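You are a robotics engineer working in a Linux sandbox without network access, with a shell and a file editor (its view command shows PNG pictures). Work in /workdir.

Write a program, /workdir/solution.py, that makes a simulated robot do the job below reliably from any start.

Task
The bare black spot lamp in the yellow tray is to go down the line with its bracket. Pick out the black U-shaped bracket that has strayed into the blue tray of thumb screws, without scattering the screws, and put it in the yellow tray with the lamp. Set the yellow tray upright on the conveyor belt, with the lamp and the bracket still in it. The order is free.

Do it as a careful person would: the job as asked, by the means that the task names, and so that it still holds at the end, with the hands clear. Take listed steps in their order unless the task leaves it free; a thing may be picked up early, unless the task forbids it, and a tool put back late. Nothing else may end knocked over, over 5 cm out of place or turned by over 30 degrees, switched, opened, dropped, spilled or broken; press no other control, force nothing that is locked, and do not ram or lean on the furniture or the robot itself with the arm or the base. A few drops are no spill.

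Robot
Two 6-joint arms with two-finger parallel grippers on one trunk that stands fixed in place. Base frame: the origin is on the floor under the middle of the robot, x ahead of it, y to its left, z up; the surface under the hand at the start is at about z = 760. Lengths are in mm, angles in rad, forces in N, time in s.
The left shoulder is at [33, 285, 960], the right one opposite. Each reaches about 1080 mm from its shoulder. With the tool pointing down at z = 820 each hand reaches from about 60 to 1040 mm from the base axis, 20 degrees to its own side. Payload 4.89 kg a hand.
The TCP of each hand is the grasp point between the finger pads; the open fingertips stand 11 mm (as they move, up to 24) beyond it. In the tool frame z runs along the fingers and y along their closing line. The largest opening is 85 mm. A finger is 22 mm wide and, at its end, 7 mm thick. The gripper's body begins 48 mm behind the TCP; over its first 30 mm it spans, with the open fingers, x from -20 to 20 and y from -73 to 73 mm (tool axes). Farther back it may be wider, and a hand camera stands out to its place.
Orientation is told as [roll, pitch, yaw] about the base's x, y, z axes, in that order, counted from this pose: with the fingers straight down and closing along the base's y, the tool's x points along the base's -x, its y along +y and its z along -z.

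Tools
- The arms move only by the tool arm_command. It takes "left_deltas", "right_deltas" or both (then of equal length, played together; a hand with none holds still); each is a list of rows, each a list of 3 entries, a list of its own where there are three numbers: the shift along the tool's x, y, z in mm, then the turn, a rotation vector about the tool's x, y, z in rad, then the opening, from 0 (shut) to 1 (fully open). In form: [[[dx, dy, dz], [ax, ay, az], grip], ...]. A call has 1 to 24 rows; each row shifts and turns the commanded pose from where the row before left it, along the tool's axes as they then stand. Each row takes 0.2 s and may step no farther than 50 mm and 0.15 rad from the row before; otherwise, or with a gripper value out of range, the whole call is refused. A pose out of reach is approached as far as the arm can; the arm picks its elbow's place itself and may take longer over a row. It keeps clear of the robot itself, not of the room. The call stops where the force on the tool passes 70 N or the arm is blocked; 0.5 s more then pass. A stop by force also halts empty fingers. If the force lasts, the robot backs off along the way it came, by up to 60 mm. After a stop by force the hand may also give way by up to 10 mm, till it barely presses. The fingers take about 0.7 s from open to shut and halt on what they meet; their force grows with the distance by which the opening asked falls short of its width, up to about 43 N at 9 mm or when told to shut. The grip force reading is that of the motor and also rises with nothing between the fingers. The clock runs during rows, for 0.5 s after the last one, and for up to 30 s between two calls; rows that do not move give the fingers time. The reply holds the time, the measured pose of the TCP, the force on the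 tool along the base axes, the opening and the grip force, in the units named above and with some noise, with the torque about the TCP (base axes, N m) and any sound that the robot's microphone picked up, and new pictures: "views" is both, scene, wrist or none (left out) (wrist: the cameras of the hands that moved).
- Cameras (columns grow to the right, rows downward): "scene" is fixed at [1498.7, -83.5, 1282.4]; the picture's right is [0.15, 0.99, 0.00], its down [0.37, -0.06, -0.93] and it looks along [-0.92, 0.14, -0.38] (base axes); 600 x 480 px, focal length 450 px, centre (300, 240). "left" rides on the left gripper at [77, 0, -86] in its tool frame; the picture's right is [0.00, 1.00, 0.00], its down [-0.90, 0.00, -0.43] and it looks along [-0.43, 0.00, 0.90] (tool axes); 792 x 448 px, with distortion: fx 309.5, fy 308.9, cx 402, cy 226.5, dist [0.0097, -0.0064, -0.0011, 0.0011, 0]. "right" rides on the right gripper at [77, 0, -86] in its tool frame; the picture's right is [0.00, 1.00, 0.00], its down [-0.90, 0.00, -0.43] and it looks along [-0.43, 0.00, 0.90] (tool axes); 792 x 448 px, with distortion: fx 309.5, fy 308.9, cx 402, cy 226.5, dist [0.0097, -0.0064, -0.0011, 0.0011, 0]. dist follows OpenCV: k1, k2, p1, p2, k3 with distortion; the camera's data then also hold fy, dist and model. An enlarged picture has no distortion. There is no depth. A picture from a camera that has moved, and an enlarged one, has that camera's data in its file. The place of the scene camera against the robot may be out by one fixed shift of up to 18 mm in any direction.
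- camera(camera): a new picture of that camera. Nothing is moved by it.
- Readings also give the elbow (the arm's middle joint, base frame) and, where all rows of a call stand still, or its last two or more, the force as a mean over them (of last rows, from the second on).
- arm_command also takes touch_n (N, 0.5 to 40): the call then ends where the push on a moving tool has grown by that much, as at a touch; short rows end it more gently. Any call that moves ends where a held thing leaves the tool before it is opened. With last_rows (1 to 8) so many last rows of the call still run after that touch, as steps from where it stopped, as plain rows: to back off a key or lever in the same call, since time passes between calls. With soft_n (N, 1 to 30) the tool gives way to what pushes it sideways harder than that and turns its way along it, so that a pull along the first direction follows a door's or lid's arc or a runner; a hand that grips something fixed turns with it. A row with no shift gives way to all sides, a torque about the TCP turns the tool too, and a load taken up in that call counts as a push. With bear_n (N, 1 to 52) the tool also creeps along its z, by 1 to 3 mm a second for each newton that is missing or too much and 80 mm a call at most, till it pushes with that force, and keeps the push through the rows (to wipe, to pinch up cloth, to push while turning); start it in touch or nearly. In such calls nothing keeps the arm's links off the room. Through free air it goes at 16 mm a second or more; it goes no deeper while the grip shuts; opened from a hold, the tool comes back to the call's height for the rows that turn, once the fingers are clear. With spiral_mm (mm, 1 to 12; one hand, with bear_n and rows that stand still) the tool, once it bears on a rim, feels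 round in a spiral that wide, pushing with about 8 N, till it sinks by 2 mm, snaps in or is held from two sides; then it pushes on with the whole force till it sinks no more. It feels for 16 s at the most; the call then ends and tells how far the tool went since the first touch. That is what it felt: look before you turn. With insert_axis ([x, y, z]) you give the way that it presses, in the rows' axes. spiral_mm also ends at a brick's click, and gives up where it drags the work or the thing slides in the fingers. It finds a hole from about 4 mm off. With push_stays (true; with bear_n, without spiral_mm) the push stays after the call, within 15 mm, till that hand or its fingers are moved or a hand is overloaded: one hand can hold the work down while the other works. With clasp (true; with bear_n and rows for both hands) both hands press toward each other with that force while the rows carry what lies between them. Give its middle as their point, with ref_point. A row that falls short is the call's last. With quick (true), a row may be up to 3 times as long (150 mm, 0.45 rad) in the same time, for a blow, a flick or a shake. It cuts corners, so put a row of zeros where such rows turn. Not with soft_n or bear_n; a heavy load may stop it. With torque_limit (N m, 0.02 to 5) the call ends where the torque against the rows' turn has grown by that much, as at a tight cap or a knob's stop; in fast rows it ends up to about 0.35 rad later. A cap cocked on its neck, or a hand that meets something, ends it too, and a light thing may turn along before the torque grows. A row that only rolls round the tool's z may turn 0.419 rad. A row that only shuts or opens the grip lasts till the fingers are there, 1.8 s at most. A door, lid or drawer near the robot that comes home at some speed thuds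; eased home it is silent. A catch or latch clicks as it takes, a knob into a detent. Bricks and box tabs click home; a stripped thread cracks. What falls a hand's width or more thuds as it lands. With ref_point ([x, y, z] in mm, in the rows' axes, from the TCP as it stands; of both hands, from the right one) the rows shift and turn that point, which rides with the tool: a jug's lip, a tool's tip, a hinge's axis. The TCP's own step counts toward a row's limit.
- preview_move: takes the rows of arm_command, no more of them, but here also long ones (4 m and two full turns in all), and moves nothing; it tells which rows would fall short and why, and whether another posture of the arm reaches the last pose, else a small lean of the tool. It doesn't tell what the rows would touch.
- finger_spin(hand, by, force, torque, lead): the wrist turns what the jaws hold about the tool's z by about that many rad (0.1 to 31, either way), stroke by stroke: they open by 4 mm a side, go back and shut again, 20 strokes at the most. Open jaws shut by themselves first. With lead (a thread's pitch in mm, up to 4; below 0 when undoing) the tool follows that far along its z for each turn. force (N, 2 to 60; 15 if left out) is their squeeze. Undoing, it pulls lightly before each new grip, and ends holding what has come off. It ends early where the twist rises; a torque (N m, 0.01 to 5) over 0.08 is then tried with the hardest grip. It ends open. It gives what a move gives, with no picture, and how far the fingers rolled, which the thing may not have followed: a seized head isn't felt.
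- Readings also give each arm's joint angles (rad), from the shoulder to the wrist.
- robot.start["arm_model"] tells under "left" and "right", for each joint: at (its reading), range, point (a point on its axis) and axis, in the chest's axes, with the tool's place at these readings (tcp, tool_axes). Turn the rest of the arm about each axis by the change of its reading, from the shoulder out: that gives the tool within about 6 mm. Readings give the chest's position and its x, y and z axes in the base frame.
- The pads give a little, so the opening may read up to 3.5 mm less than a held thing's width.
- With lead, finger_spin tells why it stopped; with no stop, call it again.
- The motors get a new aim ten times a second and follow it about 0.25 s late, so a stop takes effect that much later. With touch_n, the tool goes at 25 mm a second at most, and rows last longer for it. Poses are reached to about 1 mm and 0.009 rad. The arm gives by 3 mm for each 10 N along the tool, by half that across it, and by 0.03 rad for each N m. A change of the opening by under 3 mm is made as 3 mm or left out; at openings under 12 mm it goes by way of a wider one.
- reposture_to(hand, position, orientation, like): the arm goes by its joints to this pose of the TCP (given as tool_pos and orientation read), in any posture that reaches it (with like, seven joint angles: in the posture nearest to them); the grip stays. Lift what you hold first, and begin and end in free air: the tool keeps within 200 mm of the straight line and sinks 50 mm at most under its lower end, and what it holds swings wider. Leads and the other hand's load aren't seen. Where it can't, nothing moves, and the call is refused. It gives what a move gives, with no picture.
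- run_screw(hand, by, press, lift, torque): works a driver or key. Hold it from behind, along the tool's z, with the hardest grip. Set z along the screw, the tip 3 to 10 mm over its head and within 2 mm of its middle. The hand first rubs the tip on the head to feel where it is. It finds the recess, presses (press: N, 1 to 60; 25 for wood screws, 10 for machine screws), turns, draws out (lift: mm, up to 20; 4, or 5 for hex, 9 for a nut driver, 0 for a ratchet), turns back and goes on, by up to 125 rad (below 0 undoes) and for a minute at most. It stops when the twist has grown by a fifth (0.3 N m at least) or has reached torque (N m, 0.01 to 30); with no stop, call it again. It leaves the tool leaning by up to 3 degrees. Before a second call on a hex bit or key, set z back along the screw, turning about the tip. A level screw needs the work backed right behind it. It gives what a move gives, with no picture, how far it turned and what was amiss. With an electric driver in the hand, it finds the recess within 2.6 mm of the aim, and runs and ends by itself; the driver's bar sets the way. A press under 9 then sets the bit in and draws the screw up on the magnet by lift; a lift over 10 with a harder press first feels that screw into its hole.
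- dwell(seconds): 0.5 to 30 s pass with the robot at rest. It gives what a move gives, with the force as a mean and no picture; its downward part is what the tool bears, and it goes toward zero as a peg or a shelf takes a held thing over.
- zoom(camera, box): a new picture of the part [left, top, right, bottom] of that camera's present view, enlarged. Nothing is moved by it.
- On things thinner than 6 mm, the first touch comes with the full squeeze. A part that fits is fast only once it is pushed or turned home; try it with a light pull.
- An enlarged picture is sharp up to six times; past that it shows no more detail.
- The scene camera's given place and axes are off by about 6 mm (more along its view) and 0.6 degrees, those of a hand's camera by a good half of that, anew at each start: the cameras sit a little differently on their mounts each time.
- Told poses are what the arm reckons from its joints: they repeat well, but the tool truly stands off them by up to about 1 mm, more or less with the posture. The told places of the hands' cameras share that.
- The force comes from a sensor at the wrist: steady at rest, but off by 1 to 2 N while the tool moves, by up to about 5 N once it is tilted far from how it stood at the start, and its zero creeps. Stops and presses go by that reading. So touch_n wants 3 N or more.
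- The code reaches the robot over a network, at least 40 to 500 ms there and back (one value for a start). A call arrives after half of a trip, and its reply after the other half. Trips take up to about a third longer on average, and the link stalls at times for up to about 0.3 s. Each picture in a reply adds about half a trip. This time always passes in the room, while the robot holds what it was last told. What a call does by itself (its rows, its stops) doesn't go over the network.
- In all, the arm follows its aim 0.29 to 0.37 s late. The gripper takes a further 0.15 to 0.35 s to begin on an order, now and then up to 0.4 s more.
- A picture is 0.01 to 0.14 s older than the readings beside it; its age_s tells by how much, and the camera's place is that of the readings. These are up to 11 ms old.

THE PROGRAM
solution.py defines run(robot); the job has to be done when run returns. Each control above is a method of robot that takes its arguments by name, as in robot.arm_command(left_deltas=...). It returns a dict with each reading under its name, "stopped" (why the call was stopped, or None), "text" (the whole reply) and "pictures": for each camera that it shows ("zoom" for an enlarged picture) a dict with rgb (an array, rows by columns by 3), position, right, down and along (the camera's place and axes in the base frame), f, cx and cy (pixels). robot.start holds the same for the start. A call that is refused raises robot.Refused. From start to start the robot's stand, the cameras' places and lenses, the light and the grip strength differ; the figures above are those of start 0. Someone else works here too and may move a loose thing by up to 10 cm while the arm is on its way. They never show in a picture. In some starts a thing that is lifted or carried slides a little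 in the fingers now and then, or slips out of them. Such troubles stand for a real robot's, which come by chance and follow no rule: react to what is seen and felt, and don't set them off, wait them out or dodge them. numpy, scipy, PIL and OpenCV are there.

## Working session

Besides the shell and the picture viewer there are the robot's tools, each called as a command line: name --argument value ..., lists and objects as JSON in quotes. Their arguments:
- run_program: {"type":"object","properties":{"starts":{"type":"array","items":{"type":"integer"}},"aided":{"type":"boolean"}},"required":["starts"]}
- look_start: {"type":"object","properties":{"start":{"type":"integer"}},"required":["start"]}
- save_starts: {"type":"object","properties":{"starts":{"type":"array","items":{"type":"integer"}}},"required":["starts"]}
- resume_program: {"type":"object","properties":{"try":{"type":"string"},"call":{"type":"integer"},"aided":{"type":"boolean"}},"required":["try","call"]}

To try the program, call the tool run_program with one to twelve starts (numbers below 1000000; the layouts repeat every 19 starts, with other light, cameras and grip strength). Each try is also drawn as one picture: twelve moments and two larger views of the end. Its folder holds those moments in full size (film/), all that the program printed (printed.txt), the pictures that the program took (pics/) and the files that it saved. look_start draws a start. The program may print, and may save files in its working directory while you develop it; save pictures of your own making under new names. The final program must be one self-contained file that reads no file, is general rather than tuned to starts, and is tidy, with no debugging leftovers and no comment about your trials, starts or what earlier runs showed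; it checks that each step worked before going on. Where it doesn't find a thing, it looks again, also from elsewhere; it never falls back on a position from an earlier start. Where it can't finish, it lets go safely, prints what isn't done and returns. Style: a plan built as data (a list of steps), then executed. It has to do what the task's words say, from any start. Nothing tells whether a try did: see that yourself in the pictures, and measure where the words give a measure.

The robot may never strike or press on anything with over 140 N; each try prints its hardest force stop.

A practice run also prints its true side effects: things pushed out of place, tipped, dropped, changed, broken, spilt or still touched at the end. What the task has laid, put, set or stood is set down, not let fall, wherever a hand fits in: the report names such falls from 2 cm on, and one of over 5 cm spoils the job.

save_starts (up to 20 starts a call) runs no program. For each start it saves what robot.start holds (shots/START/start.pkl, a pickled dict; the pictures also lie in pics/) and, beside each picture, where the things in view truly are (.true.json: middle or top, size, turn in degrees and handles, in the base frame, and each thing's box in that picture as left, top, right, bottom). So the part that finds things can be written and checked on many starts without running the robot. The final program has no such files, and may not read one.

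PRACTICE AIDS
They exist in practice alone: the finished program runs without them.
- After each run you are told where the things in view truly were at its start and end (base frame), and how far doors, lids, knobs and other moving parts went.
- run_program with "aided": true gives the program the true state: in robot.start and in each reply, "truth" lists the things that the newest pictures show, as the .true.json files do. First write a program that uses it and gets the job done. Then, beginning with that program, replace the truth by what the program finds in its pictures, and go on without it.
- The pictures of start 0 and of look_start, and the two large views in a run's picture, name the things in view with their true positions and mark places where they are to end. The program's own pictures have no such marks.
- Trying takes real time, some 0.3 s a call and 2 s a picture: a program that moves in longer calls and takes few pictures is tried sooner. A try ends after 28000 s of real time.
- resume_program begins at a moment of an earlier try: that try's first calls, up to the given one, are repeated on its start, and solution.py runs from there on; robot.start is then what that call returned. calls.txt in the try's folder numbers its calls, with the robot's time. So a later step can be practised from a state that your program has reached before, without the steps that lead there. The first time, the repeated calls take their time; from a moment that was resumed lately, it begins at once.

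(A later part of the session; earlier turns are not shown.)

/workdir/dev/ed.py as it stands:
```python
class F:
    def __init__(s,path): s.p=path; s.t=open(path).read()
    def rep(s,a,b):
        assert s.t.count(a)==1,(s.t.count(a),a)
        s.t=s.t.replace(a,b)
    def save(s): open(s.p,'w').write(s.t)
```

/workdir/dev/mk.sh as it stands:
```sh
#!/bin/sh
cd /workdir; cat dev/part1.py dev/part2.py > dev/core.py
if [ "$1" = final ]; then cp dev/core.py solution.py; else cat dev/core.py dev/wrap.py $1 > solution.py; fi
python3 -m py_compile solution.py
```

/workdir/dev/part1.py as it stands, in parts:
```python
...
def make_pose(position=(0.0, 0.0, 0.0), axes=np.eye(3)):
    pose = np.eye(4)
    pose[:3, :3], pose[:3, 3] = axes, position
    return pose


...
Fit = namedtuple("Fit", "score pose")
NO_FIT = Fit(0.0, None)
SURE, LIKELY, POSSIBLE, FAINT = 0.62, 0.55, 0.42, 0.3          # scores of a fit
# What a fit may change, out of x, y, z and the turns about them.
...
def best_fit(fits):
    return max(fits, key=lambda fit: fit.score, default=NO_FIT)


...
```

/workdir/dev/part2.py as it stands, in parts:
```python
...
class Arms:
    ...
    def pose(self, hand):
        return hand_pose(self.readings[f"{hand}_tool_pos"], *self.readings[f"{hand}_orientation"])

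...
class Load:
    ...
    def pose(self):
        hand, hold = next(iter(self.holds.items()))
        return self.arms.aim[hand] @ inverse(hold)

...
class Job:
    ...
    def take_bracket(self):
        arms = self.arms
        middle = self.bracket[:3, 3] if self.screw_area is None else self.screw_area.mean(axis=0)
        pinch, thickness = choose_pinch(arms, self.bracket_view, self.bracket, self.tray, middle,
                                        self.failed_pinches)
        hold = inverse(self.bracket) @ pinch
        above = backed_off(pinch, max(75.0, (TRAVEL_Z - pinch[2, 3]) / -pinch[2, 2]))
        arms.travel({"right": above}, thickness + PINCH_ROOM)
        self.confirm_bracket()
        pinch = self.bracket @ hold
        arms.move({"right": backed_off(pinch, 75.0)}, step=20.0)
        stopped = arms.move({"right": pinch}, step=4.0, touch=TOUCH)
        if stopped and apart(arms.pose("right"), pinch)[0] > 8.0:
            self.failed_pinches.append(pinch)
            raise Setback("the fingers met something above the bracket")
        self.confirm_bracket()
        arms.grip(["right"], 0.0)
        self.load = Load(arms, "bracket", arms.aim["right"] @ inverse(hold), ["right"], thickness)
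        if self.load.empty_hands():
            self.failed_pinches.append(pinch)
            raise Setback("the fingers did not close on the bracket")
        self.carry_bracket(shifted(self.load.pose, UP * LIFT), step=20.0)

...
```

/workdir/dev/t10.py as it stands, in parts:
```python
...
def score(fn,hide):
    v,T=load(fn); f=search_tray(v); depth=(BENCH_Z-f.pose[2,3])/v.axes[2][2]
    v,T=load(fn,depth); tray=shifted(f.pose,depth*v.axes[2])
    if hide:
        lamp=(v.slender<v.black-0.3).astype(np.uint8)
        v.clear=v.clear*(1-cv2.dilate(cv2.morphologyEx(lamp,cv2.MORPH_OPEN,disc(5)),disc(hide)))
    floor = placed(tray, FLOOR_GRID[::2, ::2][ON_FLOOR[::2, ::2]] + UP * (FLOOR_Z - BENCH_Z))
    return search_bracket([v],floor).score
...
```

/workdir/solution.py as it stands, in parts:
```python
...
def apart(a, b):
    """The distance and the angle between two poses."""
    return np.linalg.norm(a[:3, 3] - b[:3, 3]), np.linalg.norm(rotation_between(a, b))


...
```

```bash
cd /workdir; cat > /tmp/e.py <<'EOF'
import sys; sys.path.insert(0,'dev')
from ed import F
f=F('dev/part2.py')
f.rep('''        if stopped and apart(arms.pose("right"), pinch)[0] > 8.0:''','''        if stopped and apart(arms.pose("right"), pinch)[0] > 12.0:''')
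f.save()
EOF
python3 /tmp/e.py; dev/mk.sh final; python3 - <<'EOF'
import ast,re
src=open('/workdir/solution.py').read(); t=ast.parse(src)
names=set()
for n in ast.walk(t):
    if isinstance(n,(ast.FunctionDef,ast.ClassDef)): names.add(n.name)
    if isinstance(n,ast.Name) and isinstance(n.ctx,ast.Store): names.add(n.id)
    if isinstance(n,ast.Attribute) and isinstance(n.ctx,ast.Store): names.add(n.attr)
    if isinstance(n,ast.arg): names.add(n.arg)
print([n for n in names if len(re.findall(r'\b'+n+r'\b',src))<2])
print(re.findall(r'.*(?:open\(|pickle|truth|trial|start \d|debug).*',src))
EOF
sed -n '/^# -* steps/,$p' solution.py
```

```text
['run']
['            trial = make_pose(best.pose[:3, 3] + sign * way[:3], spin @ best.pose[:3, :3])', '            best = max(best, Fit(score(trial), trial), key=lambda fit: fit.score)']
# ----------------------------------------------------------------------------------------- steps

class Job:
    """What is known about the bench, and the steps that work on it."""

    def __init__(self, robot):
        self.arms = Arms(robot)
        self.load = None
        self.tray = self.belt = self.bracket = None
        self.tray_view = self.belt_view = self.bracket_view = None
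        self.contents = self.screw_area = None
        self.bracket_last_seen = None
        self.bracket_plain_from_above = False
        self.wall_places = self.wall_holds = self.belt_place = None
        self.failed_pinches, self.failed_places = [], []

    # What already holds

    def bracket_in_tray(self):
        if self.bracket is None:
            return False
        middle = placed(inverse(self.tray) @ self.bracket, BRACKET_MIDDLE)
        return bool(np.all(abs(middle[:2]) < TRAY_FOOT - 4.0) and middle[2] < TRAY_HEIGHT)

    def tray_on_belt(self):
        if self.belt is None or self.load is not None:
            return False
        foot = placed(inverse(self.belt) @ self.tray, rounded_rectangle(TRAY_FOOT, 12.0, 0.0))
        return bool(tilt(self.tray) < 0.1 and abs(foot[:, 0]).max() < BELT_WIDTH / 2 - 2.0)

    # Looking

    def clear_left_arm(self):
        self.arms.park("left")

    def find_belt(self):
        for point in BELT_LOOKOUTS:
            view = self.arms.look_at(point, TRAY_VIEW)
            fit = search_belt(view)
            if fit.score >= SURE:
                self.belt, self.belt_view = fit.pose, view
                return
        raise Setback("the conveyor belt was not found")

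    def find_tray(self):
        for rough in self.tray_leads():
            for _ in range(3):
                view = self.arms.look_at(rough[:3, 3], TRAY_VIEW)
                fit = search_tray(view)
                if fit.score < FAINT:
                    break
                centred, rough = apart(fit.pose, rough)[0] < 40.0, fit.pose
                if not centred:
                    continue
                if fit.score < 0.85:
                    others = [self.arms.look_at(rough[:3, 3], offset) for offset in SLANT_VIEWS[1:]]
                    fit = fit_tray([view] + others, rough, FREE)
                if fit.score < LIKELY:
                    break
                self.tray, self.tray_view = fit.pose, view
                if tilt(fit.pose) < 0.05 and abs(fit.pose[2, 3] - BENCH_Z) < 20.0:
                    self.tray = self.arms.calibrate(view, make_pose(fit.pose[:3, 3], turn(yaw=heading(fit.pose))))
                self.contents = tray_contents(view, self.tray)
                return
        raise Setback("the yellow tray was not found")

    def tray_leads(self):
        """Poses worth a close look: where it was last, then whatever the wide views suggest."""
        if self.tray is not None:
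            yield self.tray
        for point in BENCH_LOOKOUTS:
            fit = search_tray(self.arms.look_at(point, WIDE_VIEW))
            if fit.score >= FAINT:
                yield fit.pose

    def find_bracket(self):
        for point in self.bracket_leads():
            if self.examine(point, area_around(point, 150.0)):
                return
        raise Setback("the bracket was not found")

    def bracket_leads(self):
        """Places worth a close look: where it was last, then whatever the wide views suggest."""
        if self.bracket_last_seen is not None:
            yield self.bracket_last_seen
        for point in BENCH_LOOKOUTS:
            view = self.arms.look_at(point, WIDE_VIEW)
            area = screw_tray_area(view)
            if self.screw_area is None and len(area):
                self.screw_area = area
            if self.bracket_last_seen is not None:
                area = np.vstack([area, area_around(self.bracket_last_seen, 200.0),
                                  area_around(self.tray[:3, 3], 110.0)])
            fit = search_bracket([view], area)
            if fit.score >= FAINT:
                yield fit.pose[:3, 3]

    def examine(self, point, area):
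        """Looks for the bracket from above and, if it is not plain to see, from the sides as well."""
        views = [self.arms.look_at(point, offset) for offset in STEEP_VIEWS]
        fit = search_bracket(views, area)
        self.bracket_view, self.bracket_plain_from_above = views[-1], fit.score >= SURE
        if fit.score < SURE:
            fit = search_bracket(views + [self.arms.look_at(point, offset) for offset in SLANT_VIEWS], area)
        self.bracket = fit.pose if fit.score >= POSSIBLE else None
        if self.bracket is not None:
            self.bracket_last_seen = self.bracket[:3, 3]
        return self.bracket is not None

    def check_contents(self):
        self.find_tray()
        floor = placed(self.tray, FLOOR_GRID[::2, ::2][ON_FLOOR[::2, ::2]] + UP * (FLOOR_Z - BENCH_Z))
        fit = search_bracket([self.tray_view], floor)
        self.bracket = fit.pose
        if fit.score < LIKELY:
            self.examine(self.tray[:3, 3], floor)
        if not self.bracket_in_tray():
            raise Setback("the bracket is not in the yellow tray")
        self.bracket_last_seen = self.bracket[:3, 3]
        if 2.0 * depth_inside(self.contents).max() < LAMP_CORE:
            raise Setback("the lamp is not in the yellow tray")

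    def check_result(self):
        self.clear_left_arm()
        self.check_contents()
        if not self.tray_on_belt():
            raise Setback("the yellow tray does not stand on the belt")

    # The bracket

    def take_bracket(self):
        arms = self.arms
        middle = self.bracket[:3, 3] if self.screw_area is None else self.screw_area.mean(axis=0)
        pinch, thickness = choose_pinch(arms, self.bracket_view, self.bracket, self.tray, middle,
                                        self.failed_pinches)
        hold = inverse(self.bracket) @ pinch
        above = backed_off(pinch, max(75.0, (TRAVEL_Z - pinch[2, 3]) / -pinch[2, 2]))
        arms.travel({"right": above}, thickness + PINCH_ROOM)
        self.confirm_bracket()
        pinch = self.bracket @ hold
        arms.move({"right": backed_off(pinch, 75.0)}, step=20.0)
        stopped = arms.move({"right": pinch}, step=4.0, touch=TOUCH)
        if stopped and apart(arms.pose("right"), pinch)[0] > 12.0:
            self.failed_pinches.append(pinch)
            raise Setback("the fingers met something above the bracket")
        self.confirm_bracket()
        arms.grip(["right"], 0.0)
        self.load = Load(arms, "bracket", arms.aim["right"] @ inverse(hold), ["right"], thickness)
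        if self.load.empty_hands():
            self.failed_pinches.append(pinch)
            raise Setback("the fingers did not close on the bracket")
        self.carry_bracket(shifted(self.load.pose, UP * LIFT), step=20.0)

    def confirm_bracket(self):
        """Looks once more, on the way in, at a bracket that shows from above."""
        if self.bracket_plain_from_above:
            fit = fit_bracket([self.arms.view()], self.bracket)
            distance, angle = apart(fit.pose, self.bracket)
            if fit.score < POSSIBLE or distance > 10.0 or angle > 0.25:
                raise Setback("the bracket is no longer where it was seen")
            self.bracket = fit.pose

    def carry_bracket(self, goal, step=40.0):
        stopped = self.load.carry(goal, step)
        self.bracket_last_seen = self.load.pose[:3, 3]
        if self.load.empty_hands():
            raise Setback("the bracket slipped out of the fingers")
        if stopped:
            raise Setback(f"the bracket could not be carried: {stopped}")

    def put_bracket_in_tray(self):
        load = self.load
        self.contents &= ~bracket_shadow(self.tray_view, self.tray, self.bracket)
        for _ in range(4):
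            rest = choose_rest(self.arms, load, self.tray, self.contents)
            self.carry_bracket(shifted(rest, UP * LIFT))
            if not self.tray_is_in_place():
                continue
            self.carry_bracket(shifted(rest, UP * 62.0), step=20.0)
            height = load.lower(rest, TOUCH)
            if load.empty_hands():
                raise Setback("the bracket slipped out of the fingers")
            if height is not None and height < 32.0:
                self.let_go()
                return
            self.carry_bracket(shifted(rest, UP * LIFT), step=20.0)
        raise Setback("the bracket could not be lowered onto the yellow tray's floor")

    def tray_is_in_place(self):
        """Looks past the held bracket. If the tray has been moved, notes where it is now."""
        view = self.arms.view()
        for plate in BRACKET_PLATES:
            view.cover(placed(self.load.pose, plate), margin=22)
        fit = fit_tray([view], self.tray)
        distance, angle = apart(fit.pose, self.tray)
        if fit.score >= LIKELY and distance < 7.0 and angle < 0.08:
            return True
        fit = search_tray(view)
        if fit.score < LIKELY:
            raise Setback("the yellow tray is no longer where it was seen")
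        half_turn = np.pi if apart(fit.pose, self.tray)[1] > np.pi / 2 else 0.0
        self.tray = at_height(fit.pose, BENCH_Z) @ make_pose(axes=turn(yaw=half_turn))
        self.contents |= tray_contents(view, self.tray)
        return False

    # The tray

    def plan_transfer(self):
        """Chooses the holds on the walls and a clear stretch of belt that the hands reach."""
        frame, half = wall_frame(self.tray)
        along, room = belt_room(self.belt_view, self.belt, self.tray)
        spots = [(self.belt @ make_pose([0.0, y, 0.0]), spare)
                 for y, spare in zip(along, room - half - 35.0) if spare > 0]
        choices = wall_choices(self.tray_view, frame, half, self.bracket, self.failed_places)
        for places, lean in product(choices, (0.15, 0.3, 0.45)):
            holds = {hand: wall_hold(hand, half, place, lean) for hand, place in places.items()}
            lift = UP * (LIFT if len(holds) == 2 else SAGGING_LIFT)

            def stretch(pose):
                return max(self.arms.stretch(hand, shifted(pose, lift) @ hold) for hand, hold in holds.items())
            rated = [(stretch(spot) - min(spare, 50.0), spot) for spot, spare in spots if stretch(spot) <= REACH]
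            if rated and stretch(frame) <= REACH:
                to_frame = inverse(self.tray) @ frame
                self.wall_places, self.wall_holds = places, {hand: to_frame @ hold for hand, hold in holds.items()}
                self.belt_place = min(rated, key=lambda spot: spot[0])[1] @ inverse(to_frame)
                return
        raise Setback("the hands do not reach both the tray and a clear stretch of the belt")

    def take_tray(self):
        arms, hands = self.arms, list(self.wall_holds)

        def holds(back):
            return {hand: backed_off(self.tray @ hold, back) for hand, hold in self.wall_holds.items()}
        if "right" in hands:
            arms.travel({"right": holds(95.0)["right"]}, TRAY_LIP + PINCH_ROOM)
        else:
            arms.park("right")
        if "left" in hands:
            arms.travel({"left": shifted(holds(95.0)["left"], UP * 30.0)}, TRAY_LIP + PINCH_ROOM)
        self.tray = self.confirm_tray(12.0)
        stopped = arms.move(holds(55.0), step=20.0) or arms.move(holds(0.0), step=4.0, touch=TOUCH)
        if stopped and max(apart(arms.pose(hand), hold)[0] for hand, hold in holds(0.0).items()) > 8.0:
            self.confirm_tray(16.0)
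            self.failed_places += [(hand, self.wall_places[hand]) for hand in hands if f"{hand} hand" in stopped]
            raise Setback("the fingers met something at the tray's rim")
        self.confirm_tray(16.0)
        arms.grip(hands, 0.0)
        self.load = Load(arms, "tray", self.tray, hands, TRAY_LIP)
        if self.load.empty_hands():
            self.failed_places += [(hand, self.wall_places[hand]) for hand in self.load.empty_hands()]
            raise Setback("the fingers did not close on the tray's walls")

    def confirm_tray(self, tolerance):
        """The tray's pose as the right hand sees it on its way in."""
        if "right" not in self.wall_holds:
            return self.tray
        fit = fit_tray([self.arms.view()], self.tray)
        distance, angle = apart(fit.pose, self.tray)
        if fit.score < POSSIBLE or distance > tolerance or angle > 0.12:
            raise Setback("the yellow tray is no longer where it was seen")
        return fit.pose

    def carry_tray(self):
        """Up, then across. If one of two hands loses its hold, the other goes on alone."""
        load = self.load
        while True:
            stopped = load.carry(at_height(load.pose, max(load.source[2, 3], BENCH_Z) + load.lift))
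            if not stopped and not load.empty_hands():
                stopped = load.carry(at_height(self.belt_place, load.pose[2, 3]))
            self.tray = at_height(load.pose, BENCH_Z)
            self.bracket_last_seen = self.tray[:3, 3]
            if not load.withdraw_empty_hand():
                break
        if load.empty_hands():
            raise Setback("the tray slipped out of the fingers")
        if stopped:
            raise Setback(f"the tray could not be carried: {stopped}")

    def set_tray_down(self):
        load = self.load
        height = load.lower(self.belt_place, TOUCH)
        if height is not None and height > 10.0:
            # A tray that hangs askew touches with one edge first.
            load.withdraw_empty_hand()
            height = load.lower(self.belt_place, FIRM_TOUCH)
        if load.is_lost():
            raise Setback("the tray slipped out of the fingers")
        if height is None or height > 32.0:
            raise Setback("the tray did not come to rest on the belt")
        self.let_go()

    # Letting go

    def let_go(self):
        load, self.load = self.load, None
        load.release()

    def make_safe(self):
        """Puts back what is still held, opens the fingers and lifts the hands clear."""
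        load = self.load
        if load is not None:
            if not load.is_lost() and apart(load.pose, load.source)[0] > 5.0:
                load.put_back()
                self.bracket_last_seen = load.source[:3, 3]
                if load.name == "tray":
                    self.tray = load.source
            self.let_go()
        self.arms.rise(HANDS)


# ------------------------------------------------------------------------------------------ plan

Step = namedtuple("Step", "name action done", defaults=[lambda job: False])

PLAN = [
    Step("move the left arm aside", Job.clear_left_arm),
    Step("find the yellow tray", Job.find_tray),
    Step("find the bracket", Job.find_bracket),
    Step("pick the bracket up", Job.take_bracket, Job.bracket_in_tray),
    Step("put the bracket in the yellow tray", Job.put_bracket_in_tray, Job.bracket_in_tray),
    Step("find the conveyor belt", Job.find_belt),
    Step("see that the lamp and the bracket are in the tray", Job.check_contents),
    Step("choose the holds and the place on the belt", Job.plan_transfer, Job.tray_on_belt),
    Step("take the tray by its walls", Job.take_tray, Job.tray_on_belt),
    Step("carry the tray over the belt", Job.carry_tray, Job.tray_on_belt),
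    Step("set the tray down on the belt", Job.set_tray_down, Job.tray_on_belt),
    Step("see that the tray stands on the belt with both in it", Job.check_result),
]


def execute(job, plan):
    """Runs the steps in order, starting over after a setback. Returns the steps that are not done."""
    setbacks, index = [], 0
    while index < len(plan):
        step = plan[index]
        try:
            if not step.done(job):
                step.action(job)
            index += 1
        except Setback as setback:
            print(f"Setback at '{step.name}': {setback}.")
            job.make_safe()
            setbacks.append(str(setback))
            if len(setbacks) >= MOST_SETBACKS or setbacks.count(str(setback)) >= MOST_REPEATS:
                break
            index = 0
    return [step for step in plan[index:] if not step.done(job)]


def run(robot):
    undone = execute(Job(robot), PLAN)
    if undone:
        print("Not done: " + "; ".join(step.name for step in undone) + ".")
    else:
        print("Done: the yellow tray stands on the belt with the lamp and the bracket in it.")
```

```bash
cd /workdir; cat > /tmp/e.py <<'EOF'
import sys; sys.path.insert(0,'dev')
from ed import F
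f=F('dev/part1.py')
f.rep('''            trial = make_pose(best.pose[:3, 3] + sign * way[:3], spin @ best.pose[:3, :3])
            best = max(best, Fit(score(trial), trial), key=lambda fit: fit.score)''','''            moved = make_pose(best.pose[:3, 3] + sign * way[:3], spin @ best.pose[:3, :3])
            best = best_fit([best, Fit(score(moved), moved)])''')
f.rep('''SURE, LIKELY, POSSIBLE, FAINT = 0.62, 0.55, 0.42, 0.3          # scores of a fit''','''EXACT, SURE, LIKELY, POSSIBLE, FAINT = 0.85, 0.62, 0.55, 0.42, 0.3       # scores of a fit''')
f.save()
f=F('dev/part2.py')
f.rep('''                if fit.score < 0.85:
''','''                if fit.score < EXACT:
''')
f.save()
EOF
python3 /tmp/e.py; dev/mk.sh final; grep -c "" solution.py; grep -n "sabotage\|pickle\|open(" solution.py; md5sum solution.py
```

```text
1136
1a14ab1ff92d96f31b8538ec890df34d  solution.py
```

run_program --starts '[201,202,203,204,205,206,207,208,209,210,211,212]'

```text
start 201: the program ran to its end; ended at 96 s after 46 calls; force stops 0; side effects: none; picture: runs/018_start201/film.png
truly, at the start (base frame, mm): reserve lamp bracket middle [510.0, 230.0, 792.0], turned -90.0 degrees; pass tray middle [580.0, -318.0, 787.0], turned -90.0 degrees; conveyor belt middle [847.0, 400.0, 730.0], turned -90.0 degrees; white lamp wire middle [564.0, -298.0, 796.0]; black lamp wire middle [567.0, -296.0, 795.0]; L-103 lamp plug middle [521.0, -250.0, 768.0], turned 70.0 degrees; spot lamp middle [550.0, -350.0, 788.0], turned -90.0 degrees; thumb screw middle [558.0, 202.0, 777.0], turned -24.0 degrees; thumb screw middle [462.0, 169.0, 782.0], turned 152.0 degrees; thumb screw middle [455.0, 153.0, 777.0], turned 44.0 degrees; thumb screw middle [463.0, 119.0,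 780.0], turned -32.0 degrees; thumb screw middle [570.0, 157.0, 771.0], turned 33.0 degrees; screw tray middle [554.0, 120.0, 790.0], turned -92.0 degrees; thumb screw middle [472.0, 150.0, 772.0], turned -97.0 degrees; thumb screw middle [579.0, 209.0, 771.0], turned 111.0 degrees; thumb screw middle [570.0, 190.0, 774.0], turned -64.0 degrees
truly, at the end (base frame, mm): reserve lamp bracket middle [885.0, 18.0, 792.0], turned -90.0 degrees; pass tray middle [846.0, -12.0, 787.0], turned -90.0 degrees; conveyor belt middle [847.0, 400.0, 730.0], turned -90.0 degrees; white lamp wire middle [829.0, 7.0, 796.0]; black lamp wire middle [832.0, 9.0, 795.0]; spot lamp middle [815.0, -45.0, 788.0], turned -90.0 degrees; lamp bracket middle [511.0, 523.0, 899.0], turned -68.0 degrees; L-103 lamp plug middle [786.0, 55.0, 768.0], turned 69.0 degrees; lamp bracket middle [481.0, 526.0, 893.0], turned -144.0 degrees; lamp bracket middle [563.0, 596.0, 876.0], turned -159.0 degrees; lamp bracket middle [454.0, 561.0, 865.0], turned 152.0 degrees; lamp bracket middle [559.0, 570.0, 865.0], turned 101.0 degrees; lamp bracket middle [504.0, 613.0, 845.0], turned 24.0 degrees; lamp bracket middle [450.0, 553.0, 837.0], turned -106.0 degrees; lamp bracket middle [557.0, 602.0, 866.0], turned 24.0 degrees; lamp bracket middle [496.0, 545.0, 839.0], turned 104.0 degrees
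truly, parts that move: test button slides from 0 (shut) to 4 (open) mm: -0 at the start, -0 to -0 on the way, -0 at the end; tester power switch turns from 0 (shut) to 90 (open) degrees: 0 at the start, 0 to 0 on the way, 0 at the end
Done: the yellow tray stands on the belt with the lamp and the bracket in it.

start 202: the program ran to its end; ended at 103 s after 46 calls; force stops 0; side effects: none; picture: runs/018_start202/film.png
truly, at the start (base frame, mm): reserve lamp bracket middle [510.0, 180.0, 792.0], turned -90.0 degrees; pass tray middle [580.0, -368.0, 787.0], turned -90.0 degrees; conveyor belt middle [847.0, 350.0, 730.0], turned -90.0 degrees; lamp bracket middle [520.0, 393.0, 847.0], turned -40.0 degrees; lamp bracket middle [469.0, 370.0, 862.0], turned 140.0 degrees; lamp bracket middle [597.0, 424.0, 866.0], turned -32.0 degrees; thumb screw middle [558.0, 152.0, 777.0], turned -24.0 degrees; thumb screw middle [579.0, 159.0, 771.0], turned 111.0 degrees; lamp bracket middle [572.0, 428.0, 859.0], turned 117.0 degrees; lamp bracket middle [606.0, 421.0, 882.0], turned -136.0 degrees; thumb screw middle [462.0, 119.0, 782.0], turned 152.0 degrees; thumb screw middle [441.0, 196.0, 774.0], turned 36.0 degrees; thumb screw middle [570.0, 140.0, 774.0], turned -64.0 degrees; lamp bracket middle [474.0, 398.0, 855.0], turned -135.0 degrees; thumb screw middle [441.0, 180.0, 771.0], turned 144.0 degrees; thumb screw middle [590.0, 153.0, 774.0], turned -129.0 degrees
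truly, at the end (base frame, mm): reserve lamp bracket middle [887.0, 22.0, 792.0], turned -90.0 degrees; pass tray middle [847.0, -13.0, 787.0], turned -90.0 degrees; conveyor belt middle [847.0, 350.0, 730.0], turned -90.0 degrees; white lamp wire middle [831.0, 7.0, 796.0]; black lamp wire middle [834.0, 9.0, 795.0]; spot lamp middle [817.0, -45.0, 788.0], turned -90.0 degrees; lamp bracket middle [482.0, 619.0, 900.0], turned 85.0 degrees; lamp bracket middle [454.0, 601.0, 896.0], turned 83.0 degrees; L-103 lamp plug middle [788.0, 55.0, 768.0], turned 69.0 degrees; lamp bracket middle [511.0, 473.0, 899.0], turned -68.0 degrees; lamp bracket middle [496.0, 643.0, 874.0], turned -99.0 degrees; lamp bracket middle [563.0, 546.0, 876.0], turned -159.0 degrees; lamp bracket middle [481.0, 476.0, 893.0], turned -144.0 degrees; lamp bracket middle [465.0, 566.0, 860.0], turned -24.0 degrees; lamp bracket middle [454.0, 511.0, 865.0], turned 152.0 degrees; lamp bracket middle [504.0, 563.0, 845.0], turned 24.0 degrees
truly, parts that move: test button slides from 0 (shut) to 4 (open) mm: -0 at the start, -0 to -0 on the way, -0 at the end; tester power switch turns from 0 (shut) to 90 (open) degrees: 0 at the start, 0 to 0 on the way, 0 at the end
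Done: the yellow tray stands on the belt with the lamp and the bracket in it.

start 203: the program ran to its end; ended at 108 s after 46 calls; force stops 0; side effects: none; picture: runs/018_start203/film.png
truly, at the start (base frame, mm): reserve lamp bracket middle [510.0, 230.0, 792.0], turned -90.0 degrees; pass tray middle [580.0, -318.0, 787.0], turned -90.0 degrees; conveyor belt middle [847.0, 400.0, 730.0], turned -90.0 degrees; white lamp wire middle [564.0, -298.0, 796.0]; black lamp wire middle [567.0, -296.0, 795.0]; L-103 lamp plug middle [521.0, -250.0, 768.0], turned 70.0 degrees; spot lamp middle [550.0, -350.0, 788.0], turned -90.0 degrees; thumb screw middle [558.0, 202.0, 777.0], turned -24.0 degrees; thumb screw middle [462.0, 169.0, 782.0], turned 152.0 degrees; thumb screw middle [455.0, 153.0, 777.0], turned 44.0 degrees; thumb screw middle [463.0, 119.0, 780.0], turned -32.0 degrees; thumb screw middle [579.0, 209.0, 771.0], turned 111.0 degrees; thumb screw middle [472.0, 150.0, 772.0], turned -97.0 degrees; thumb screw middle [570.0, 157.0, 771.0], turned 33.0 degrees; screw tray middle [554.0, 120.0, 790.0], turned -92.0 degrees; thumb screw middle [570.0, 190.0, 774.0], turned -64.0 degrees
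truly, at the end (base frame, mm): reserve lamp bracket middle [888.0, 19.0, 792.0], turned -89.0 degrees; pass tray middle [848.0, -16.0, 787.0], turned -89.0 degrees; conveyor belt middle [847.0, 400.0, 730.0], turned -90.0 degrees; white lamp wire middle [830.0, 3.0, 796.0]; black lamp wire middle [833.0, 6.0, 795.0]; spot lamp middle [818.0, -49.0, 788.0], turned -89.0 degrees; lamp bracket middle [511.0, 523.0, 899.0], turned -68.0 degrees; L-103 lamp plug middle [786.0, 51.0, 768.0], turned 70.0 degrees; lamp bracket middle [481.0, 526.0, 893.0], turned -144.0 degrees; lamp bracket middle [454.0, 651.0, 896.0], turned 83.0 degrees; lamp bracket middle [563.0, 596.0, 876.0], turned -159.0 degrees; lamp bracket middle [454.0, 561.0, 865.0], turned 152.0 degrees; lamp bracket middle [559.0, 570.0, 865.0], turned 101.0 degrees; lamp bracket middle [465.0, 616.0, 860.0], turned -24.0 degrees; lamp bracket middle [504.0, 613.0, 845.0], turned 24.0 degrees; lamp bracket middle [450.0, 553.0, 837.0], turned -106.0 degrees
truly, parts that move: test button slides from 0 (shut) to 4 (open) mm: -0 at the start, -0 to -0 on the way, -0 at the end; tester power switch turns from 0 (shut) to 90 (open) degrees: 0 at the start, 0 to 0 on the way, 0 at the end
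Done: the yellow tray stands on the belt with the lamp and the bracket in it.

start 204: the program ran to its end; ended at 102 s after 48 calls; force stops 0; side effects: none; picture: runs/018_start204/film.png
truly, at the start (base frame, mm): reserve lamp bracket middle [510.0, 230.0, 792.0], turned -90.0 degrees; pass tray middle [580.0, -318.0, 787.0], turned -90.0 degrees; conveyor belt middle [847.0, 400.0, 730.0], turned -90.0 degrees; white lamp wire middle [564.0, -298.0, 796.0]; black lamp wire middle [567.0, -296.0, 795.0]; thumb screw middle [650.0, 218.0, 775.0], turned 117.0 degrees; thumb screw middle [643.0, 185.0, 774.0], turned -65.0 degrees; thumb screw middle [609.0, 212.0, 777.0], turned 105.0 degrees; thumb screw middle [626.0, 185.0, 771.0], turned -100.0 degrees; thumb screw middle [648.0, 257.0, 774.0], turned 47.0 degrees; thumb screw middle [629.0, 146.0, 775.0], turned -131.0 degrees; thumb screw middle [641.0, 218.0, 774.0], turned 110.0 degrees; thumb screw middle [641.0, 165.0, 775.0], turned -50.0 degrees; thumb screw middle [676.0, 188.0, 777.0], turned 127.0 degrees; thumb screw middle [656.0, 146.0, 782.0], turned 114.0 degrees; thumb screw middle [625.0, 202.0, 774.0], turned 133.0 degrees
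truly, at the end (base frame, mm): reserve lamp bracket middle [891.0, -15.0, 792.0], turned -90.0 degrees; pass tray middle [847.0, -17.0, 787.0], turned -90.0 degrees; conveyor belt middle [847.0, 400.0, 730.0], turned -90.0 degrees; white lamp wire middle [829.0, 3.0, 796.0]; black lamp wire middle [833.0, 5.0, 795.0]; spot lamp middle [817.0, -50.0, 788.0], turned -90.0 degrees; lamp bracket middle [511.0, 523.0, 899.0], turned -68.0 degrees; L-103 lamp plug middle [785.0, 50.0, 768.0], turned 71.0 degrees; lamp bracket middle [481.0, 526.0, 893.0], turned -144.0 degrees; lamp bracket middle [559.0, 570.0, 865.0], turned 101.0 degrees; lamp bracket middle [557.0, 602.0, 866.0], turned 24.0 degrees; lamp bracket middle [496.0, 545.0, 839.0], turned 104.0 degrees; lamp bracket middle [608.0, 545.0, 880.0], turned 24.0 degrees; lamp bracket middle [579.0, 554.0, 878.0], turned -171.0 degrees; lamp bracket middle [525.0, 506.0, 842.0], turned 86.0 degrees; lamp bracket middle [518.0, 553.0, 829.0], turned -100.0 degrees
truly, parts that move: test button slides from 0 (shut) to 4 (open) mm: -0 at the start, -0 to -0 on the way, -0 at the end; tester power switch turns from 0 (shut) to 90 (open) degrees: 0 at the start, 0 to 0 on the way, 0 at the end
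Done: the yellow tray stands on the belt with the lamp and the bracket in it.

start 205: the program ran to its end; ended at 118 s after 46 calls; force stops 0; side effects: none; picture: runs/018_start205/film.png
truly, at the start (base frame, mm): reserve lamp bracket middle [510.0, 230.0, 792.0], turned -90.0 degrees; pass tray middle [580.0, -318.0, 787.0], turned -90.0 degrees; conveyor belt middle [847.0, 400.0, 730.0], turned -90.0 degrees; white lamp wire middle [564.0, -298.0, 796.0]; black lamp wire middle [567.0, -296.0, 795.0]; L-103 lamp plug middle [521.0, -250.0, 768.0], turned 70.0 degrees; spot lamp middle [550.0, -350.0, 788.0], turned -90.0 degrees; thumb screw middle [558.0, 202.0, 777.0], turned -24.0 degrees; thumb screw middle [462.0, 169.0, 782.0], turned 152.0 degrees; thumb screw middle [455.0, 153.0, 777.0], turned 44.0 degrees; lamp bracket middle [520.0, 443.0, 847.0], turned -40.0 degrees; thumb screw middle [463.0, 119.0, 780.0], turned -32.0 degrees; thumb screw middle [579.0, 209.0, 771.0], turned 111.0 degrees; thumb screw middle [472.0, 150.0, 772.0], turned -97.0 degrees; thumb screw middle [570.0, 157.0, 771.0], turned 33.0 degrees; lamp bracket middle [469.0, 420.0, 862.0], turned 140.0 degrees
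truly, at the end (base frame, mm): reserve lamp bracket middle [889.0, 19.0, 792.0], turned -90.0 degrees; pass tray middle [849.0, -12.0, 787.0], turned -90.0 degrees; conveyor belt middle [847.0, 400.0, 730.0], turned -90.0 degrees; white lamp wire middle [832.0, 6.0, 796.0]; black lamp wire middle [835.0, 9.0, 795.0]; spot lamp middle [819.0, -46.0, 788.0], turned -90.0 degrees; lamp bracket middle [511.0, 523.0, 899.0], turned -68.0 degrees; L-103 lamp plug middle [788.0, 52.0, 768.0], turned 72.0 degrees; lamp bracket middle [481.0, 526.0, 893.0], turned -144.0 degrees; lamp bracket middle [454.0, 651.0, 896.0], turned 83.0 degrees; lamp bracket middle [563.0, 596.0, 876.0], turned -159.0 degrees; lamp bracket middle [454.0, 561.0, 865.0], turned 152.0 degrees; lamp bracket middle [559.0, 570.0, 865.0], turned 101.0 degrees; lamp bracket middle [465.0, 616.0, 860.0], turned -24.0 degrees; lamp bracket middle [504.0, 613.0, 845.0], turned 24.0 degrees; lamp bracket middle [450.0, 553.0, 837.0], turned -106.0 degrees
truly, parts that move: test button slides from 0 (shut) to 4 (open) mm: -0 at the start, -0 to -0 on the way, -0 at the end; tester power switch turns from 0 (shut) to 90 (open) degrees: 0 at the start, 0 to 0 on the way, 0 at the end
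Done: the yellow tray stands on the belt with the lamp and the bracket in it.

start 206: the program ran to its end; ended at 108 s after 47 calls; force stops 0; side effects: none; picture: runs/018_start206/film.png
truly, at the start (base frame, mm): reserve lamp bracket middle [510.0, 230.0, 792.0], turned -90.0 degrees; pass tray middle [580.0, -318.0, 787.0], turned -90.0 degrees; conveyor belt middle [847.0, 400.0, 730.0], turned -90.0 degrees; white lamp wire middle [564.0, -298.0, 796.0]; black lamp wire middle [567.0, -296.0, 795.0]; spot lamp middle [550.0, -350.0, 788.0], turned -90.0 degrees; L-103 lamp plug middle [521.0, -250.0, 768.0], turned 70.0 degrees; lamp bracket middle [520.0, 443.0, 847.0], turned -40.0 degrees; lamp bracket middle [597.0, 474.0, 866.0], turned -32.0 degrees; lamp bracket middle [606.0, 471.0, 882.0], turned -136.0 degrees; lamp bracket middle [469.0, 420.0, 862.0], turned 140.0 degrees; lamp bracket middle [572.0, 478.0, 859.0], turned 117.0 degrees; lamp bracket middle [603.0, 469.0, 854.0], turned 73.0 degrees; thumb screw middle [579.0, 209.0, 771.0], turned 111.0 degrees; thumb screw middle [558.0, 202.0, 777.0], turned -24.0 degrees; thumb screw middle [609.0, 212.0, 777.0], turned 105.0 degrees
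truly, at the end (base frame, mm): reserve lamp bracket middle [888.0, 21.0, 792.0], turned -90.0 degrees; pass tray middle [847.0, -11.0, 787.0], turned -90.0 degrees; conveyor belt middle [847.0, 400.0, 730.0], turned -90.0 degrees; white lamp wire middle [832.0, 9.0, 796.0]; black lamp wire middle [835.0, 11.0, 795.0]; spot lamp middle [817.0, -44.0, 788.0], turned -90.0 degrees; lamp bracket middle [482.0, 669.0, 900.0], turned 85.0 degrees; lamp bracket middle [511.0, 523.0, 899.0], turned -68.0 degrees; L-103 lamp plug middle [790.0, 57.0, 768.0], turned 70.0 degrees; lamp bracket middle [481.0, 526.0, 893.0], turned -144.0 degrees; lamp bracket middle [454.0, 651.0, 896.0], turned 83.0 degrees; lamp bracket middle [563.0, 596.0, 876.0], turned -159.0 degrees; lamp bracket middle [454.0, 561.0, 865.0], turned 152.0 degrees; lamp bracket middle [559.0, 570.0, 865.0], turned 101.0 degrees; lamp bracket middle [465.0, 616.0, 860.0], turned -24.0 degrees; lamp bracket middle [496.0, 693.0, 874.0], turned -99.0 degrees
truly, parts that move: test button slides from 0 (shut) to 4 (open) mm: -0 at the start, -0 to -0 on the way, -0 at the end; tester power switch turns from 0 (shut) to 90 (open) degrees: 0 at the start, 0 to 0 on the way, 0 at the end
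Done: the yellow tray stands on the belt with the lamp and the bracket in it.

start 207: the program ran to its end; ended at 99 s after 46 calls; force stops 0; side effects: none; picture: runs/018_start207/film.png
truly, at the start (base frame, mm): reserve lamp bracket middle [510.0, 230.0, 792.0], turned -90.0 degrees; pass tray middle [580.0, -318.0, 787.0], turned -90.0 degrees; conveyor belt middle [847.0, 400.0, 730.0], turned -90.0 degrees; white lamp wire middle [564.0, -298.0, 796.0]; black lamp wire middle [567.0, -296.0, 795.0]; spot lamp middle [550.0, -350.0, 788.0], turned -90.0 degrees; L-103 lamp plug middle [521.0, -250.0, 768.0], turned 70.0 degrees; screw tray middle [554.0, 120.0, 790.0], turned -92.0 degrees; thumb screw middle [463.0, 119.0, 780.0], turned -32.0 degrees; thumb screw middle [558.0, 202.0, 777.0], turned -24.0 degrees; thumb screw middle [455.0, 153.0, 777.0], turned 44.0 degrees; thumb screw middle [462.0, 169.0, 782.0], turned 152.0 degrees; thumb screw middle [570.0, 157.0, 771.0], turned 33.0 degrees; thumb screw middle [472.0, 150.0, 772.0], turned -97.0 degrees; thumb screw middle [588.0, 150.0, 771.0], turned -138.0 degrees; thumb screw middle [573.0, 132.0, 771.0], turned 120.0 degrees
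truly, at the end (base frame, mm): reserve lamp bracket middle [890.0, 25.0, 792.0], turned -90.0 degrees; pass tray middle [848.0, -12.0, 787.0], turned -90.0 degrees; conveyor belt middle [847.0, 400.0, 730.0], turned -90.0 degrees; white lamp wire middle [832.0, 10.0, 796.0]; black lamp wire middle [835.0, 12.0, 795.0]; spot lamp middle [818.0, -43.0, 788.0], turned -90.0 degrees; lamp bracket middle [482.0, 669.0, 900.0], turned 85.0 degrees; lamp bracket middle [511.0, 523.0, 899.0], turned -68.0 degrees; lamp bracket middle [481.0, 526.0, 893.0], turned -144.0 degrees; L-103 lamp plug middle [788.0, 55.0, 768.0], turned 72.0 degrees; lamp bracket middle [454.0, 651.0, 896.0], turned 83.0 degrees; lamp bracket middle [563.0, 596.0, 876.0], turned -159.0 degrees; lamp bracket middle [454.0, 561.0, 865.0], turned 152.0 degrees; lamp bracket middle [559.0, 570.0, 865.0], turned 101.0 degrees; lamp bracket middle [465.0, 616.0, 860.0], turned -24.0 degrees; lamp bracket middle [496.0, 693.0, 874.0], turned -99.0 degrees
truly, parts that move: test button slides from 0 (shut) to 4 (open) mm: -0 at the start, -0 to -0 on the way, -0 at the end; tester power switch turns from 0 (shut) to 90 (open) degrees: 0 at the start, 0 to 0 on the way, 0 at the end
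Done: the yellow tray stands on the belt with the lamp and the bracket in it.

start 208: the program ran to its end; ended at 104 s after 46 calls; force stops 0; side effects: none; picture: runs/018_start208/film.png
truly, at the start (base frame, mm): reserve lamp bracket middle [510.0, 230.0, 792.0], turned -90.0 degrees; pass tray middle [580.0, -318.0, 787.0], turned -90.0 degrees; conveyor belt middle [847.0, 400.0, 730.0], turned -90.0 degrees; thumb screw middle [558.0, 202.0, 777.0], turned -24.0 degrees; thumb screw middle [462.0, 169.0, 782.0], turned 152.0 degrees; thumb screw middle [455.0, 153.0, 777.0], turned 44.0 degrees; thumb screw middle [570.0, 157.0, 771.0], turned 33.0 degrees; thumb screw middle [579.0, 209.0, 771.0], turned 111.0 degrees; thumb screw middle [463.0, 119.0, 780.0], turned -32.0 degrees; thumb screw middle [472.0, 150.0, 772.0], turned -97.0 degrees; screw tray middle [554.0, 120.0, 790.0], turned -92.0 degrees; thumb screw middle [570.0, 190.0, 774.0], turned -64.0 degrees; thumb screw middle [588.0, 150.0, 771.0], turned -138.0 degrees; thumb screw middle [597.0, 176.0, 774.0], turned 37.0 degrees; thumb screw middle [590.0, 203.0, 774.0], turned -129.0 degrees; thumb screw middle [573.0, 132.0, 771.0], turned 120.0 degrees
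truly, at the end (base frame, mm): reserve lamp bracket middle [887.0, 19.0, 792.0], turned -90.0 degrees; pass tray middle [847.0, -12.0, 787.0], turned -90.0 degrees; conveyor belt middle [847.0, 400.0, 730.0], turned -90.0 degrees; white lamp wire middle [831.0, 7.0, 796.0]; black lamp wire middle [834.0, 9.0, 795.0]; spot lamp middle [817.0, -45.0, 788.0], turned -90.0 degrees; lamp bracket middle [482.0, 669.0, 900.0], turned 85.0 degrees; lamp bracket middle [511.0, 523.0, 899.0], turned -68.0 degrees; L-103 lamp plug middle [787.0, 54.0, 768.0], turned 71.0 degrees; lamp bracket middle [481.0, 526.0, 893.0], turned -144.0 degrees; lamp bracket middle [454.0, 651.0, 896.0], turned 83.0 degrees; lamp bracket middle [563.0, 596.0, 876.0], turned -159.0 degrees; lamp bracket middle [454.0, 561.0, 865.0], turned 152.0 degrees; lamp bracket middle [559.0, 570.0, 865.0], turned 101.0 degrees; lamp bracket middle [465.0, 616.0, 860.0], turned -24.0 degrees; lamp bracket middle [504.0, 613.0, 845.0], turned 24.0 degrees
truly, parts that move: test button slides from 0 (shut) to 4 (open) mm: -0 at the start, -0 to -0 on the way, -0 at the end; tester power switch turns from 0 (shut) to 90 (open) degrees: 0 at the start, 0 to 0 on the way, 0 at the end
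Done: the yellow tray stands on the belt with the lamp and the bracket in it.

start 209: the program ran to its end; ended at 118 s after 46 calls; force stops 0; side effects: none; picture: runs/018_start209/film.png
truly, at the start (base frame, mm): reserve lamp bracket middle [560.0, 230.0, 792.0], turned -90.0 degrees; pass tray middle [630.0, -318.0, 787.0], turned -90.0 degrees; conveyor belt middle [897.0, 400.0, 730.0], turned -90.0 degrees; lamp bracket middle [647.0, 474.0, 866.0], turned -32.0 degrees; lamp bracket middle [570.0, 443.0, 847.0], turned -40.0 degrees; lamp bracket middle [656.0, 471.0, 882.0], turned -136.0 degrees; lamp bracket middle [622.0, 478.0, 859.0], turned 117.0 degrees; lamp bracket middle [653.0, 469.0, 854.0], turned 73.0 degrees; thumb screw middle [698.0, 257.0, 774.0], turned 47.0 degrees; lamp bracket middle [519.0, 420.0, 862.0], turned 140.0 degrees; thumb screw middle [629.0, 209.0, 771.0], turned 111.0 degrees; thumb screw middle [659.0, 212.0, 777.0], turned 105.0 degrees; thumb screw middle [723.0, 275.0, 771.0], turned 91.0 degrees; thumb screw middle [700.0, 218.0, 775.0], turned 117.0 degrees; lamp bracket middle [653.0, 489.0, 865.0], turned -110.0 degrees; thumb screw middle [608.0, 202.0, 777.0], turned -24.0 degrees
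truly, at the end (base frame, mm): reserve lamp bracket middle [942.0, -12.0, 792.0], turned -91.0 degrees; pass tray middle [897.0, -11.0, 787.0], turned -90.0 degrees; conveyor belt middle [897.0, 400.0, 730.0], turned -90.0 degrees; white lamp wire middle [880.0, 8.0, 796.0]; spot lamp middle [867.0, -44.0, 788.0], turned -90.0 degrees; black lamp wire middle [883.0, 10.0, 795.0]; lamp bracket middle [532.0, 669.0, 900.0], turned 85.0 degrees; lamp bracket middle [561.0, 523.0, 899.0], turned -68.0 degrees; lamp bracket middle [504.0, 651.0, 896.0], turned 83.0 degrees; L-103 lamp plug middle [836.0, 55.0, 768.0], turned 69.0 degrees; lamp bracket middle [531.0, 526.0, 893.0], turned -144.0 degrees; lamp bracket middle [504.0, 561.0, 865.0], turned 152.0 degrees; lamp bracket middle [515.0, 616.0, 860.0], turned -24.0 degrees; lamp bracket middle [500.0, 553.0, 837.0], turned -106.0 degrees; lamp bracket middle [613.0, 596.0, 876.0], turned -159.0 degrees; lamp bracket middle [546.0, 693.0, 874.0], turned -99.0 degrees
truly, parts that move: test button slides from 0 (shut) to 4 (open) mm: -0 at the start, -0 to -0 on the way, -0 at the end; tester power switch turns from 0 (shut) to 90 (open) degrees: 0 at the start, 0 to 0 on the way, 0 at the end
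Done: the yellow tray stands on the belt with the lamp and the bracket in it.

start 210: the program ran to its end; ended at 114 s after 46 calls; force stops 0; side effects: none; picture: runs/018_start210/film.png
truly, at the start (base frame, mm): reserve lamp bracket middle [510.0, 180.0, 792.0], turned -90.0 degrees; pass tray middle [580.0, -368.0, 787.0], turned -90.0 degrees; conveyor belt middle [847.0, 350.0, 730.0], turned -90.0 degrees; thumb screw middle [609.0, 162.0, 777.0], turned 105.0 degrees; thumb screw middle [579.0, 159.0, 771.0], turned 111.0 degrees; thumb screw middle [597.0, 126.0, 774.0], turned 37.0 degrees; thumb screw middle [558.0, 152.0, 777.0], turned -24.0 degrees; thumb screw middle [626.0, 135.0, 771.0], turned -100.0 degrees; thumb screw middle [628.0, 96.0, 775.0], turned -131.0 degrees; thumb screw middle [643.0, 135.0, 774.0], turned -65.0 degrees; thumb screw middle [650.0, 168.0, 775.0], turned 117.0 degrees; thumb screw middle [590.0, 153.0, 774.0], turned -129.0 degrees; thumb screw middle [616.0, 116.0, 771.0], turned 49.0 degrees; thumb screw middle [641.0, 115.0, 775.0], turned -50.0 degrees; thumb screw middle [597.0, 88.0, 775.0], turned 120.0 degrees; thumb screw middle [625.0, 152.0, 774.0], turned 133.0 degrees
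truly, at the end (base frame, mm): reserve lamp bracket middle [891.0, -11.0, 792.0], turned -90.0 degrees; pass tray middle [848.0, -12.0, 787.0], turned -90.0 degrees; conveyor belt middle [847.0, 350.0, 730.0], turned -90.0 degrees; white lamp wire middle [831.0, 8.0, 796.0]; black lamp wire middle [834.0, 10.0, 795.0]; spot lamp middle [817.0, -45.0, 788.0], turned -90.0 degrees; lamp bracket middle [482.0, 619.0, 900.0], turned 85.0 degrees; lamp bracket middle [454.0, 601.0, 896.0], turned 83.0 degrees; L-103 lamp plug middle [788.0, 55.0, 768.0], turned 70.0 degrees; lamp bracket middle [511.0, 473.0, 899.0], turned -68.0 degrees; lamp bracket middle [563.0, 546.0, 876.0], turned -159.0 degrees; lamp bracket middle [481.0, 476.0, 893.0], turned -144.0 degrees; lamp bracket middle [465.0, 566.0, 860.0], turned -24.0 degrees; lamp bracket middle [454.0, 511.0, 865.0], turned 152.0 degrees; lamp bracket middle [504.0, 563.0, 845.0], turned 24.0 degrees; lamp bracket middle [559.0, 520.0, 865.0], turned 101.0 degrees
truly, parts that move: test button slides from 0 (shut) to 4 (open) mm: -0 at the start, -0 to -0 on the way, -0 at the end; tester power switch turns from 0 (shut) to 90 (open) degrees: 0 at the start, 0 to 0 on the way, 0 at the end
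Done: the yellow tray stands on the belt with the lamp and the bracket in it.

start 211: the program ran to its end; ended at 116 s after 46 calls; force stops 0; side effects: none; picture: runs/018_start211/film.png
truly, at the start (base frame, mm): reserve lamp bracket middle [510.0, 230.0, 792.0], turned -90.0 degrees; pass tray middle [580.0, -318.0, 787.0], turned -90.0 degrees; conveyor belt middle [847.0, 400.0, 730.0], turned -90.0 degrees; lamp bracket middle [597.0, 474.0, 866.0], turned -32.0 degrees; black lamp wire middle [567.0, -296.0, 795.0]; lamp bracket middle [606.0, 471.0, 882.0], turned -136.0 degrees; white lamp wire middle [564.0, -298.0, 796.0]; thumb screw middle [673.0, 275.0, 771.0], turned 91.0 degrees; thumb screw middle [648.0, 257.0, 774.0], turned 47.0 degrees; thumb screw middle [650.0, 218.0, 775.0], turned 117.0 degrees; thumb screw middle [660.0, 246.0, 772.0], turned 150.0 degrees; lamp bracket middle [603.0, 469.0, 854.0], turned 73.0 degrees; thumb screw middle [641.0, 218.0, 774.0], turned 110.0 degrees; thumb screw middle [668.0, 204.0, 774.0], turned -5.0 degrees; thumb screw middle [676.0, 188.0, 777.0], turned 127.0 degrees; thumb screw middle [609.0, 212.0, 777.0], turned 105.0 degrees
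truly, at the end (base frame, mm): reserve lamp bracket middle [887.0, 19.0, 792.0], turned -89.0 degrees; pass tray middle [848.0, -16.0, 787.0], turned -90.0 degrees; conveyor belt middle [847.0, 400.0, 730.0], turned -90.0 degrees; white lamp wire middle [831.0, 3.0, 796.0]; black lamp wire middle [835.0, 6.0, 795.0]; spot lamp middle [817.0, -49.0, 788.0], turned -90.0 degrees; lamp bracket middle [482.0, 669.0, 900.0], turned 85.0 degrees; lamp bracket middle [511.0, 523.0, 899.0], turned -68.0 degrees; L-103 lamp plug middle [789.0, 51.0, 768.0], turned 70.0 degrees; lamp bracket middle [481.0, 526.0, 893.0], turned -144.0 degrees; lamp bracket middle [454.0, 651.0, 896.0], turned 83.0 degrees; lamp bracket middle [563.0, 596.0, 876.0], turned -159.0 degrees; lamp bracket middle [454.0, 561.0, 865.0], turned 152.0 degrees; lamp bracket middle [559.0, 570.0, 865.0], turned 101.0 degrees; lamp bracket middle [557.0, 602.0, 866.0], turned 24.0 degrees; lamp bracket middle [608.0, 545.0, 880.0], turned 24.0 degrees
truly, parts that move: test button slides from 0 (shut) to 4 (open) mm: -0 at the start, -0 to -0 on the way, -0 at the end; tester power switch turns from 0 (shut) to 90 (open) degrees: 0 at the start, 0 to 0 on the way, 0 at the end
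Done: the yellow tray stands on the belt with the lamp and the bracket in it.

start 212: the program ran to its end; ended at 106 s after 46 calls; force stops 0; side effects: none; picture: runs/018_start212/film.png
truly, at the start (base frame, mm): reserve lamp bracket middle [560.0, 230.0, 792.0], turned -90.0 degrees; pass tray middle [630.0, -318.0, 787.0], turned -90.0 degrees; conveyor belt middle [897.0, 400.0, 730.0], turned -90.0 degrees; white lamp wire middle [614.0, -298.0, 796.0]; black lamp wire middle [617.0, -296.0, 795.0]; spot lamp middle [600.0, -350.0, 788.0], turned -90.0 degrees; L-103 lamp plug middle [571.0, -250.0, 768.0], turned 70.0 degrees; thumb screw middle [505.0, 153.0, 777.0], turned 44.0 degrees; thumb screw middle [513.0, 119.0, 780.0], turned -32.0 degrees; thumb screw middle [512.0, 169.0, 782.0], turned 152.0 degrees; thumb screw middle [522.0, 150.0, 772.0], turned -97.0 degrees; thumb screw middle [506.0, 132.0, 772.0], turned -107.0 degrees; thumb screw middle [499.0, 107.0, 776.0], turned -12.0 degrees; thumb screw middle [511.0, 88.0, 779.0], turned 164.0 degrees; thumb screw middle [492.0, 166.0, 779.0], turned 90.0 degrees; thumb screw middle [489.0, 193.0, 771.0], turned 129.0 degrees
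truly, at the end (base frame, mm): reserve lamp bracket middle [937.0, 19.0, 792.0], turned -90.0 degrees; pass tray middle [897.0, -15.0, 787.0], turned -90.0 degrees; conveyor belt middle [897.0, 400.0, 730.0], turned -90.0 degrees; white lamp wire middle [879.0, 5.0, 796.0]; spot lamp middle [867.0, -47.0, 788.0], turned -90.0 degrees; black lamp wire middle [883.0, 7.0, 795.0]; lamp bracket middle [561.0, 523.0, 899.0], turned -68.0 degrees; L-103 lamp plug middle [835.0, 52.0, 768.0], turned 71.0 degrees; lamp bracket middle [531.0, 526.0, 893.0], turned -144.0 degrees; lamp bracket middle [504.0, 561.0, 865.0], turned 152.0 degrees; lamp bracket middle [515.0, 616.0, 860.0], turned -24.0 degrees; lamp bracket middle [500.0, 553.0, 837.0], turned -106.0 degrees; lamp bracket middle [613.0, 596.0, 876.0], turned -159.0 degrees; lamp bracket middle [554.0, 613.0, 845.0], turned 24.0 degrees; lamp bracket middle [504.0, 612.0, 853.0], turned -117.0 degrees; lamp bracket middle [499.0, 569.0, 830.0], turned -75.0 degrees
truly, parts that move: test button slides from 0 (shut) to 4 (open) mm: -0 at the start, -0 to -0 on the way, -0 at the end; tester power switch turns from 0 (shut) to 90 (open) degrees: 0 at the start, 0 to 0 on the way, 0 at the end
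Done: the yellow tray stands on the belt with the lamp and the bracket in it.
```

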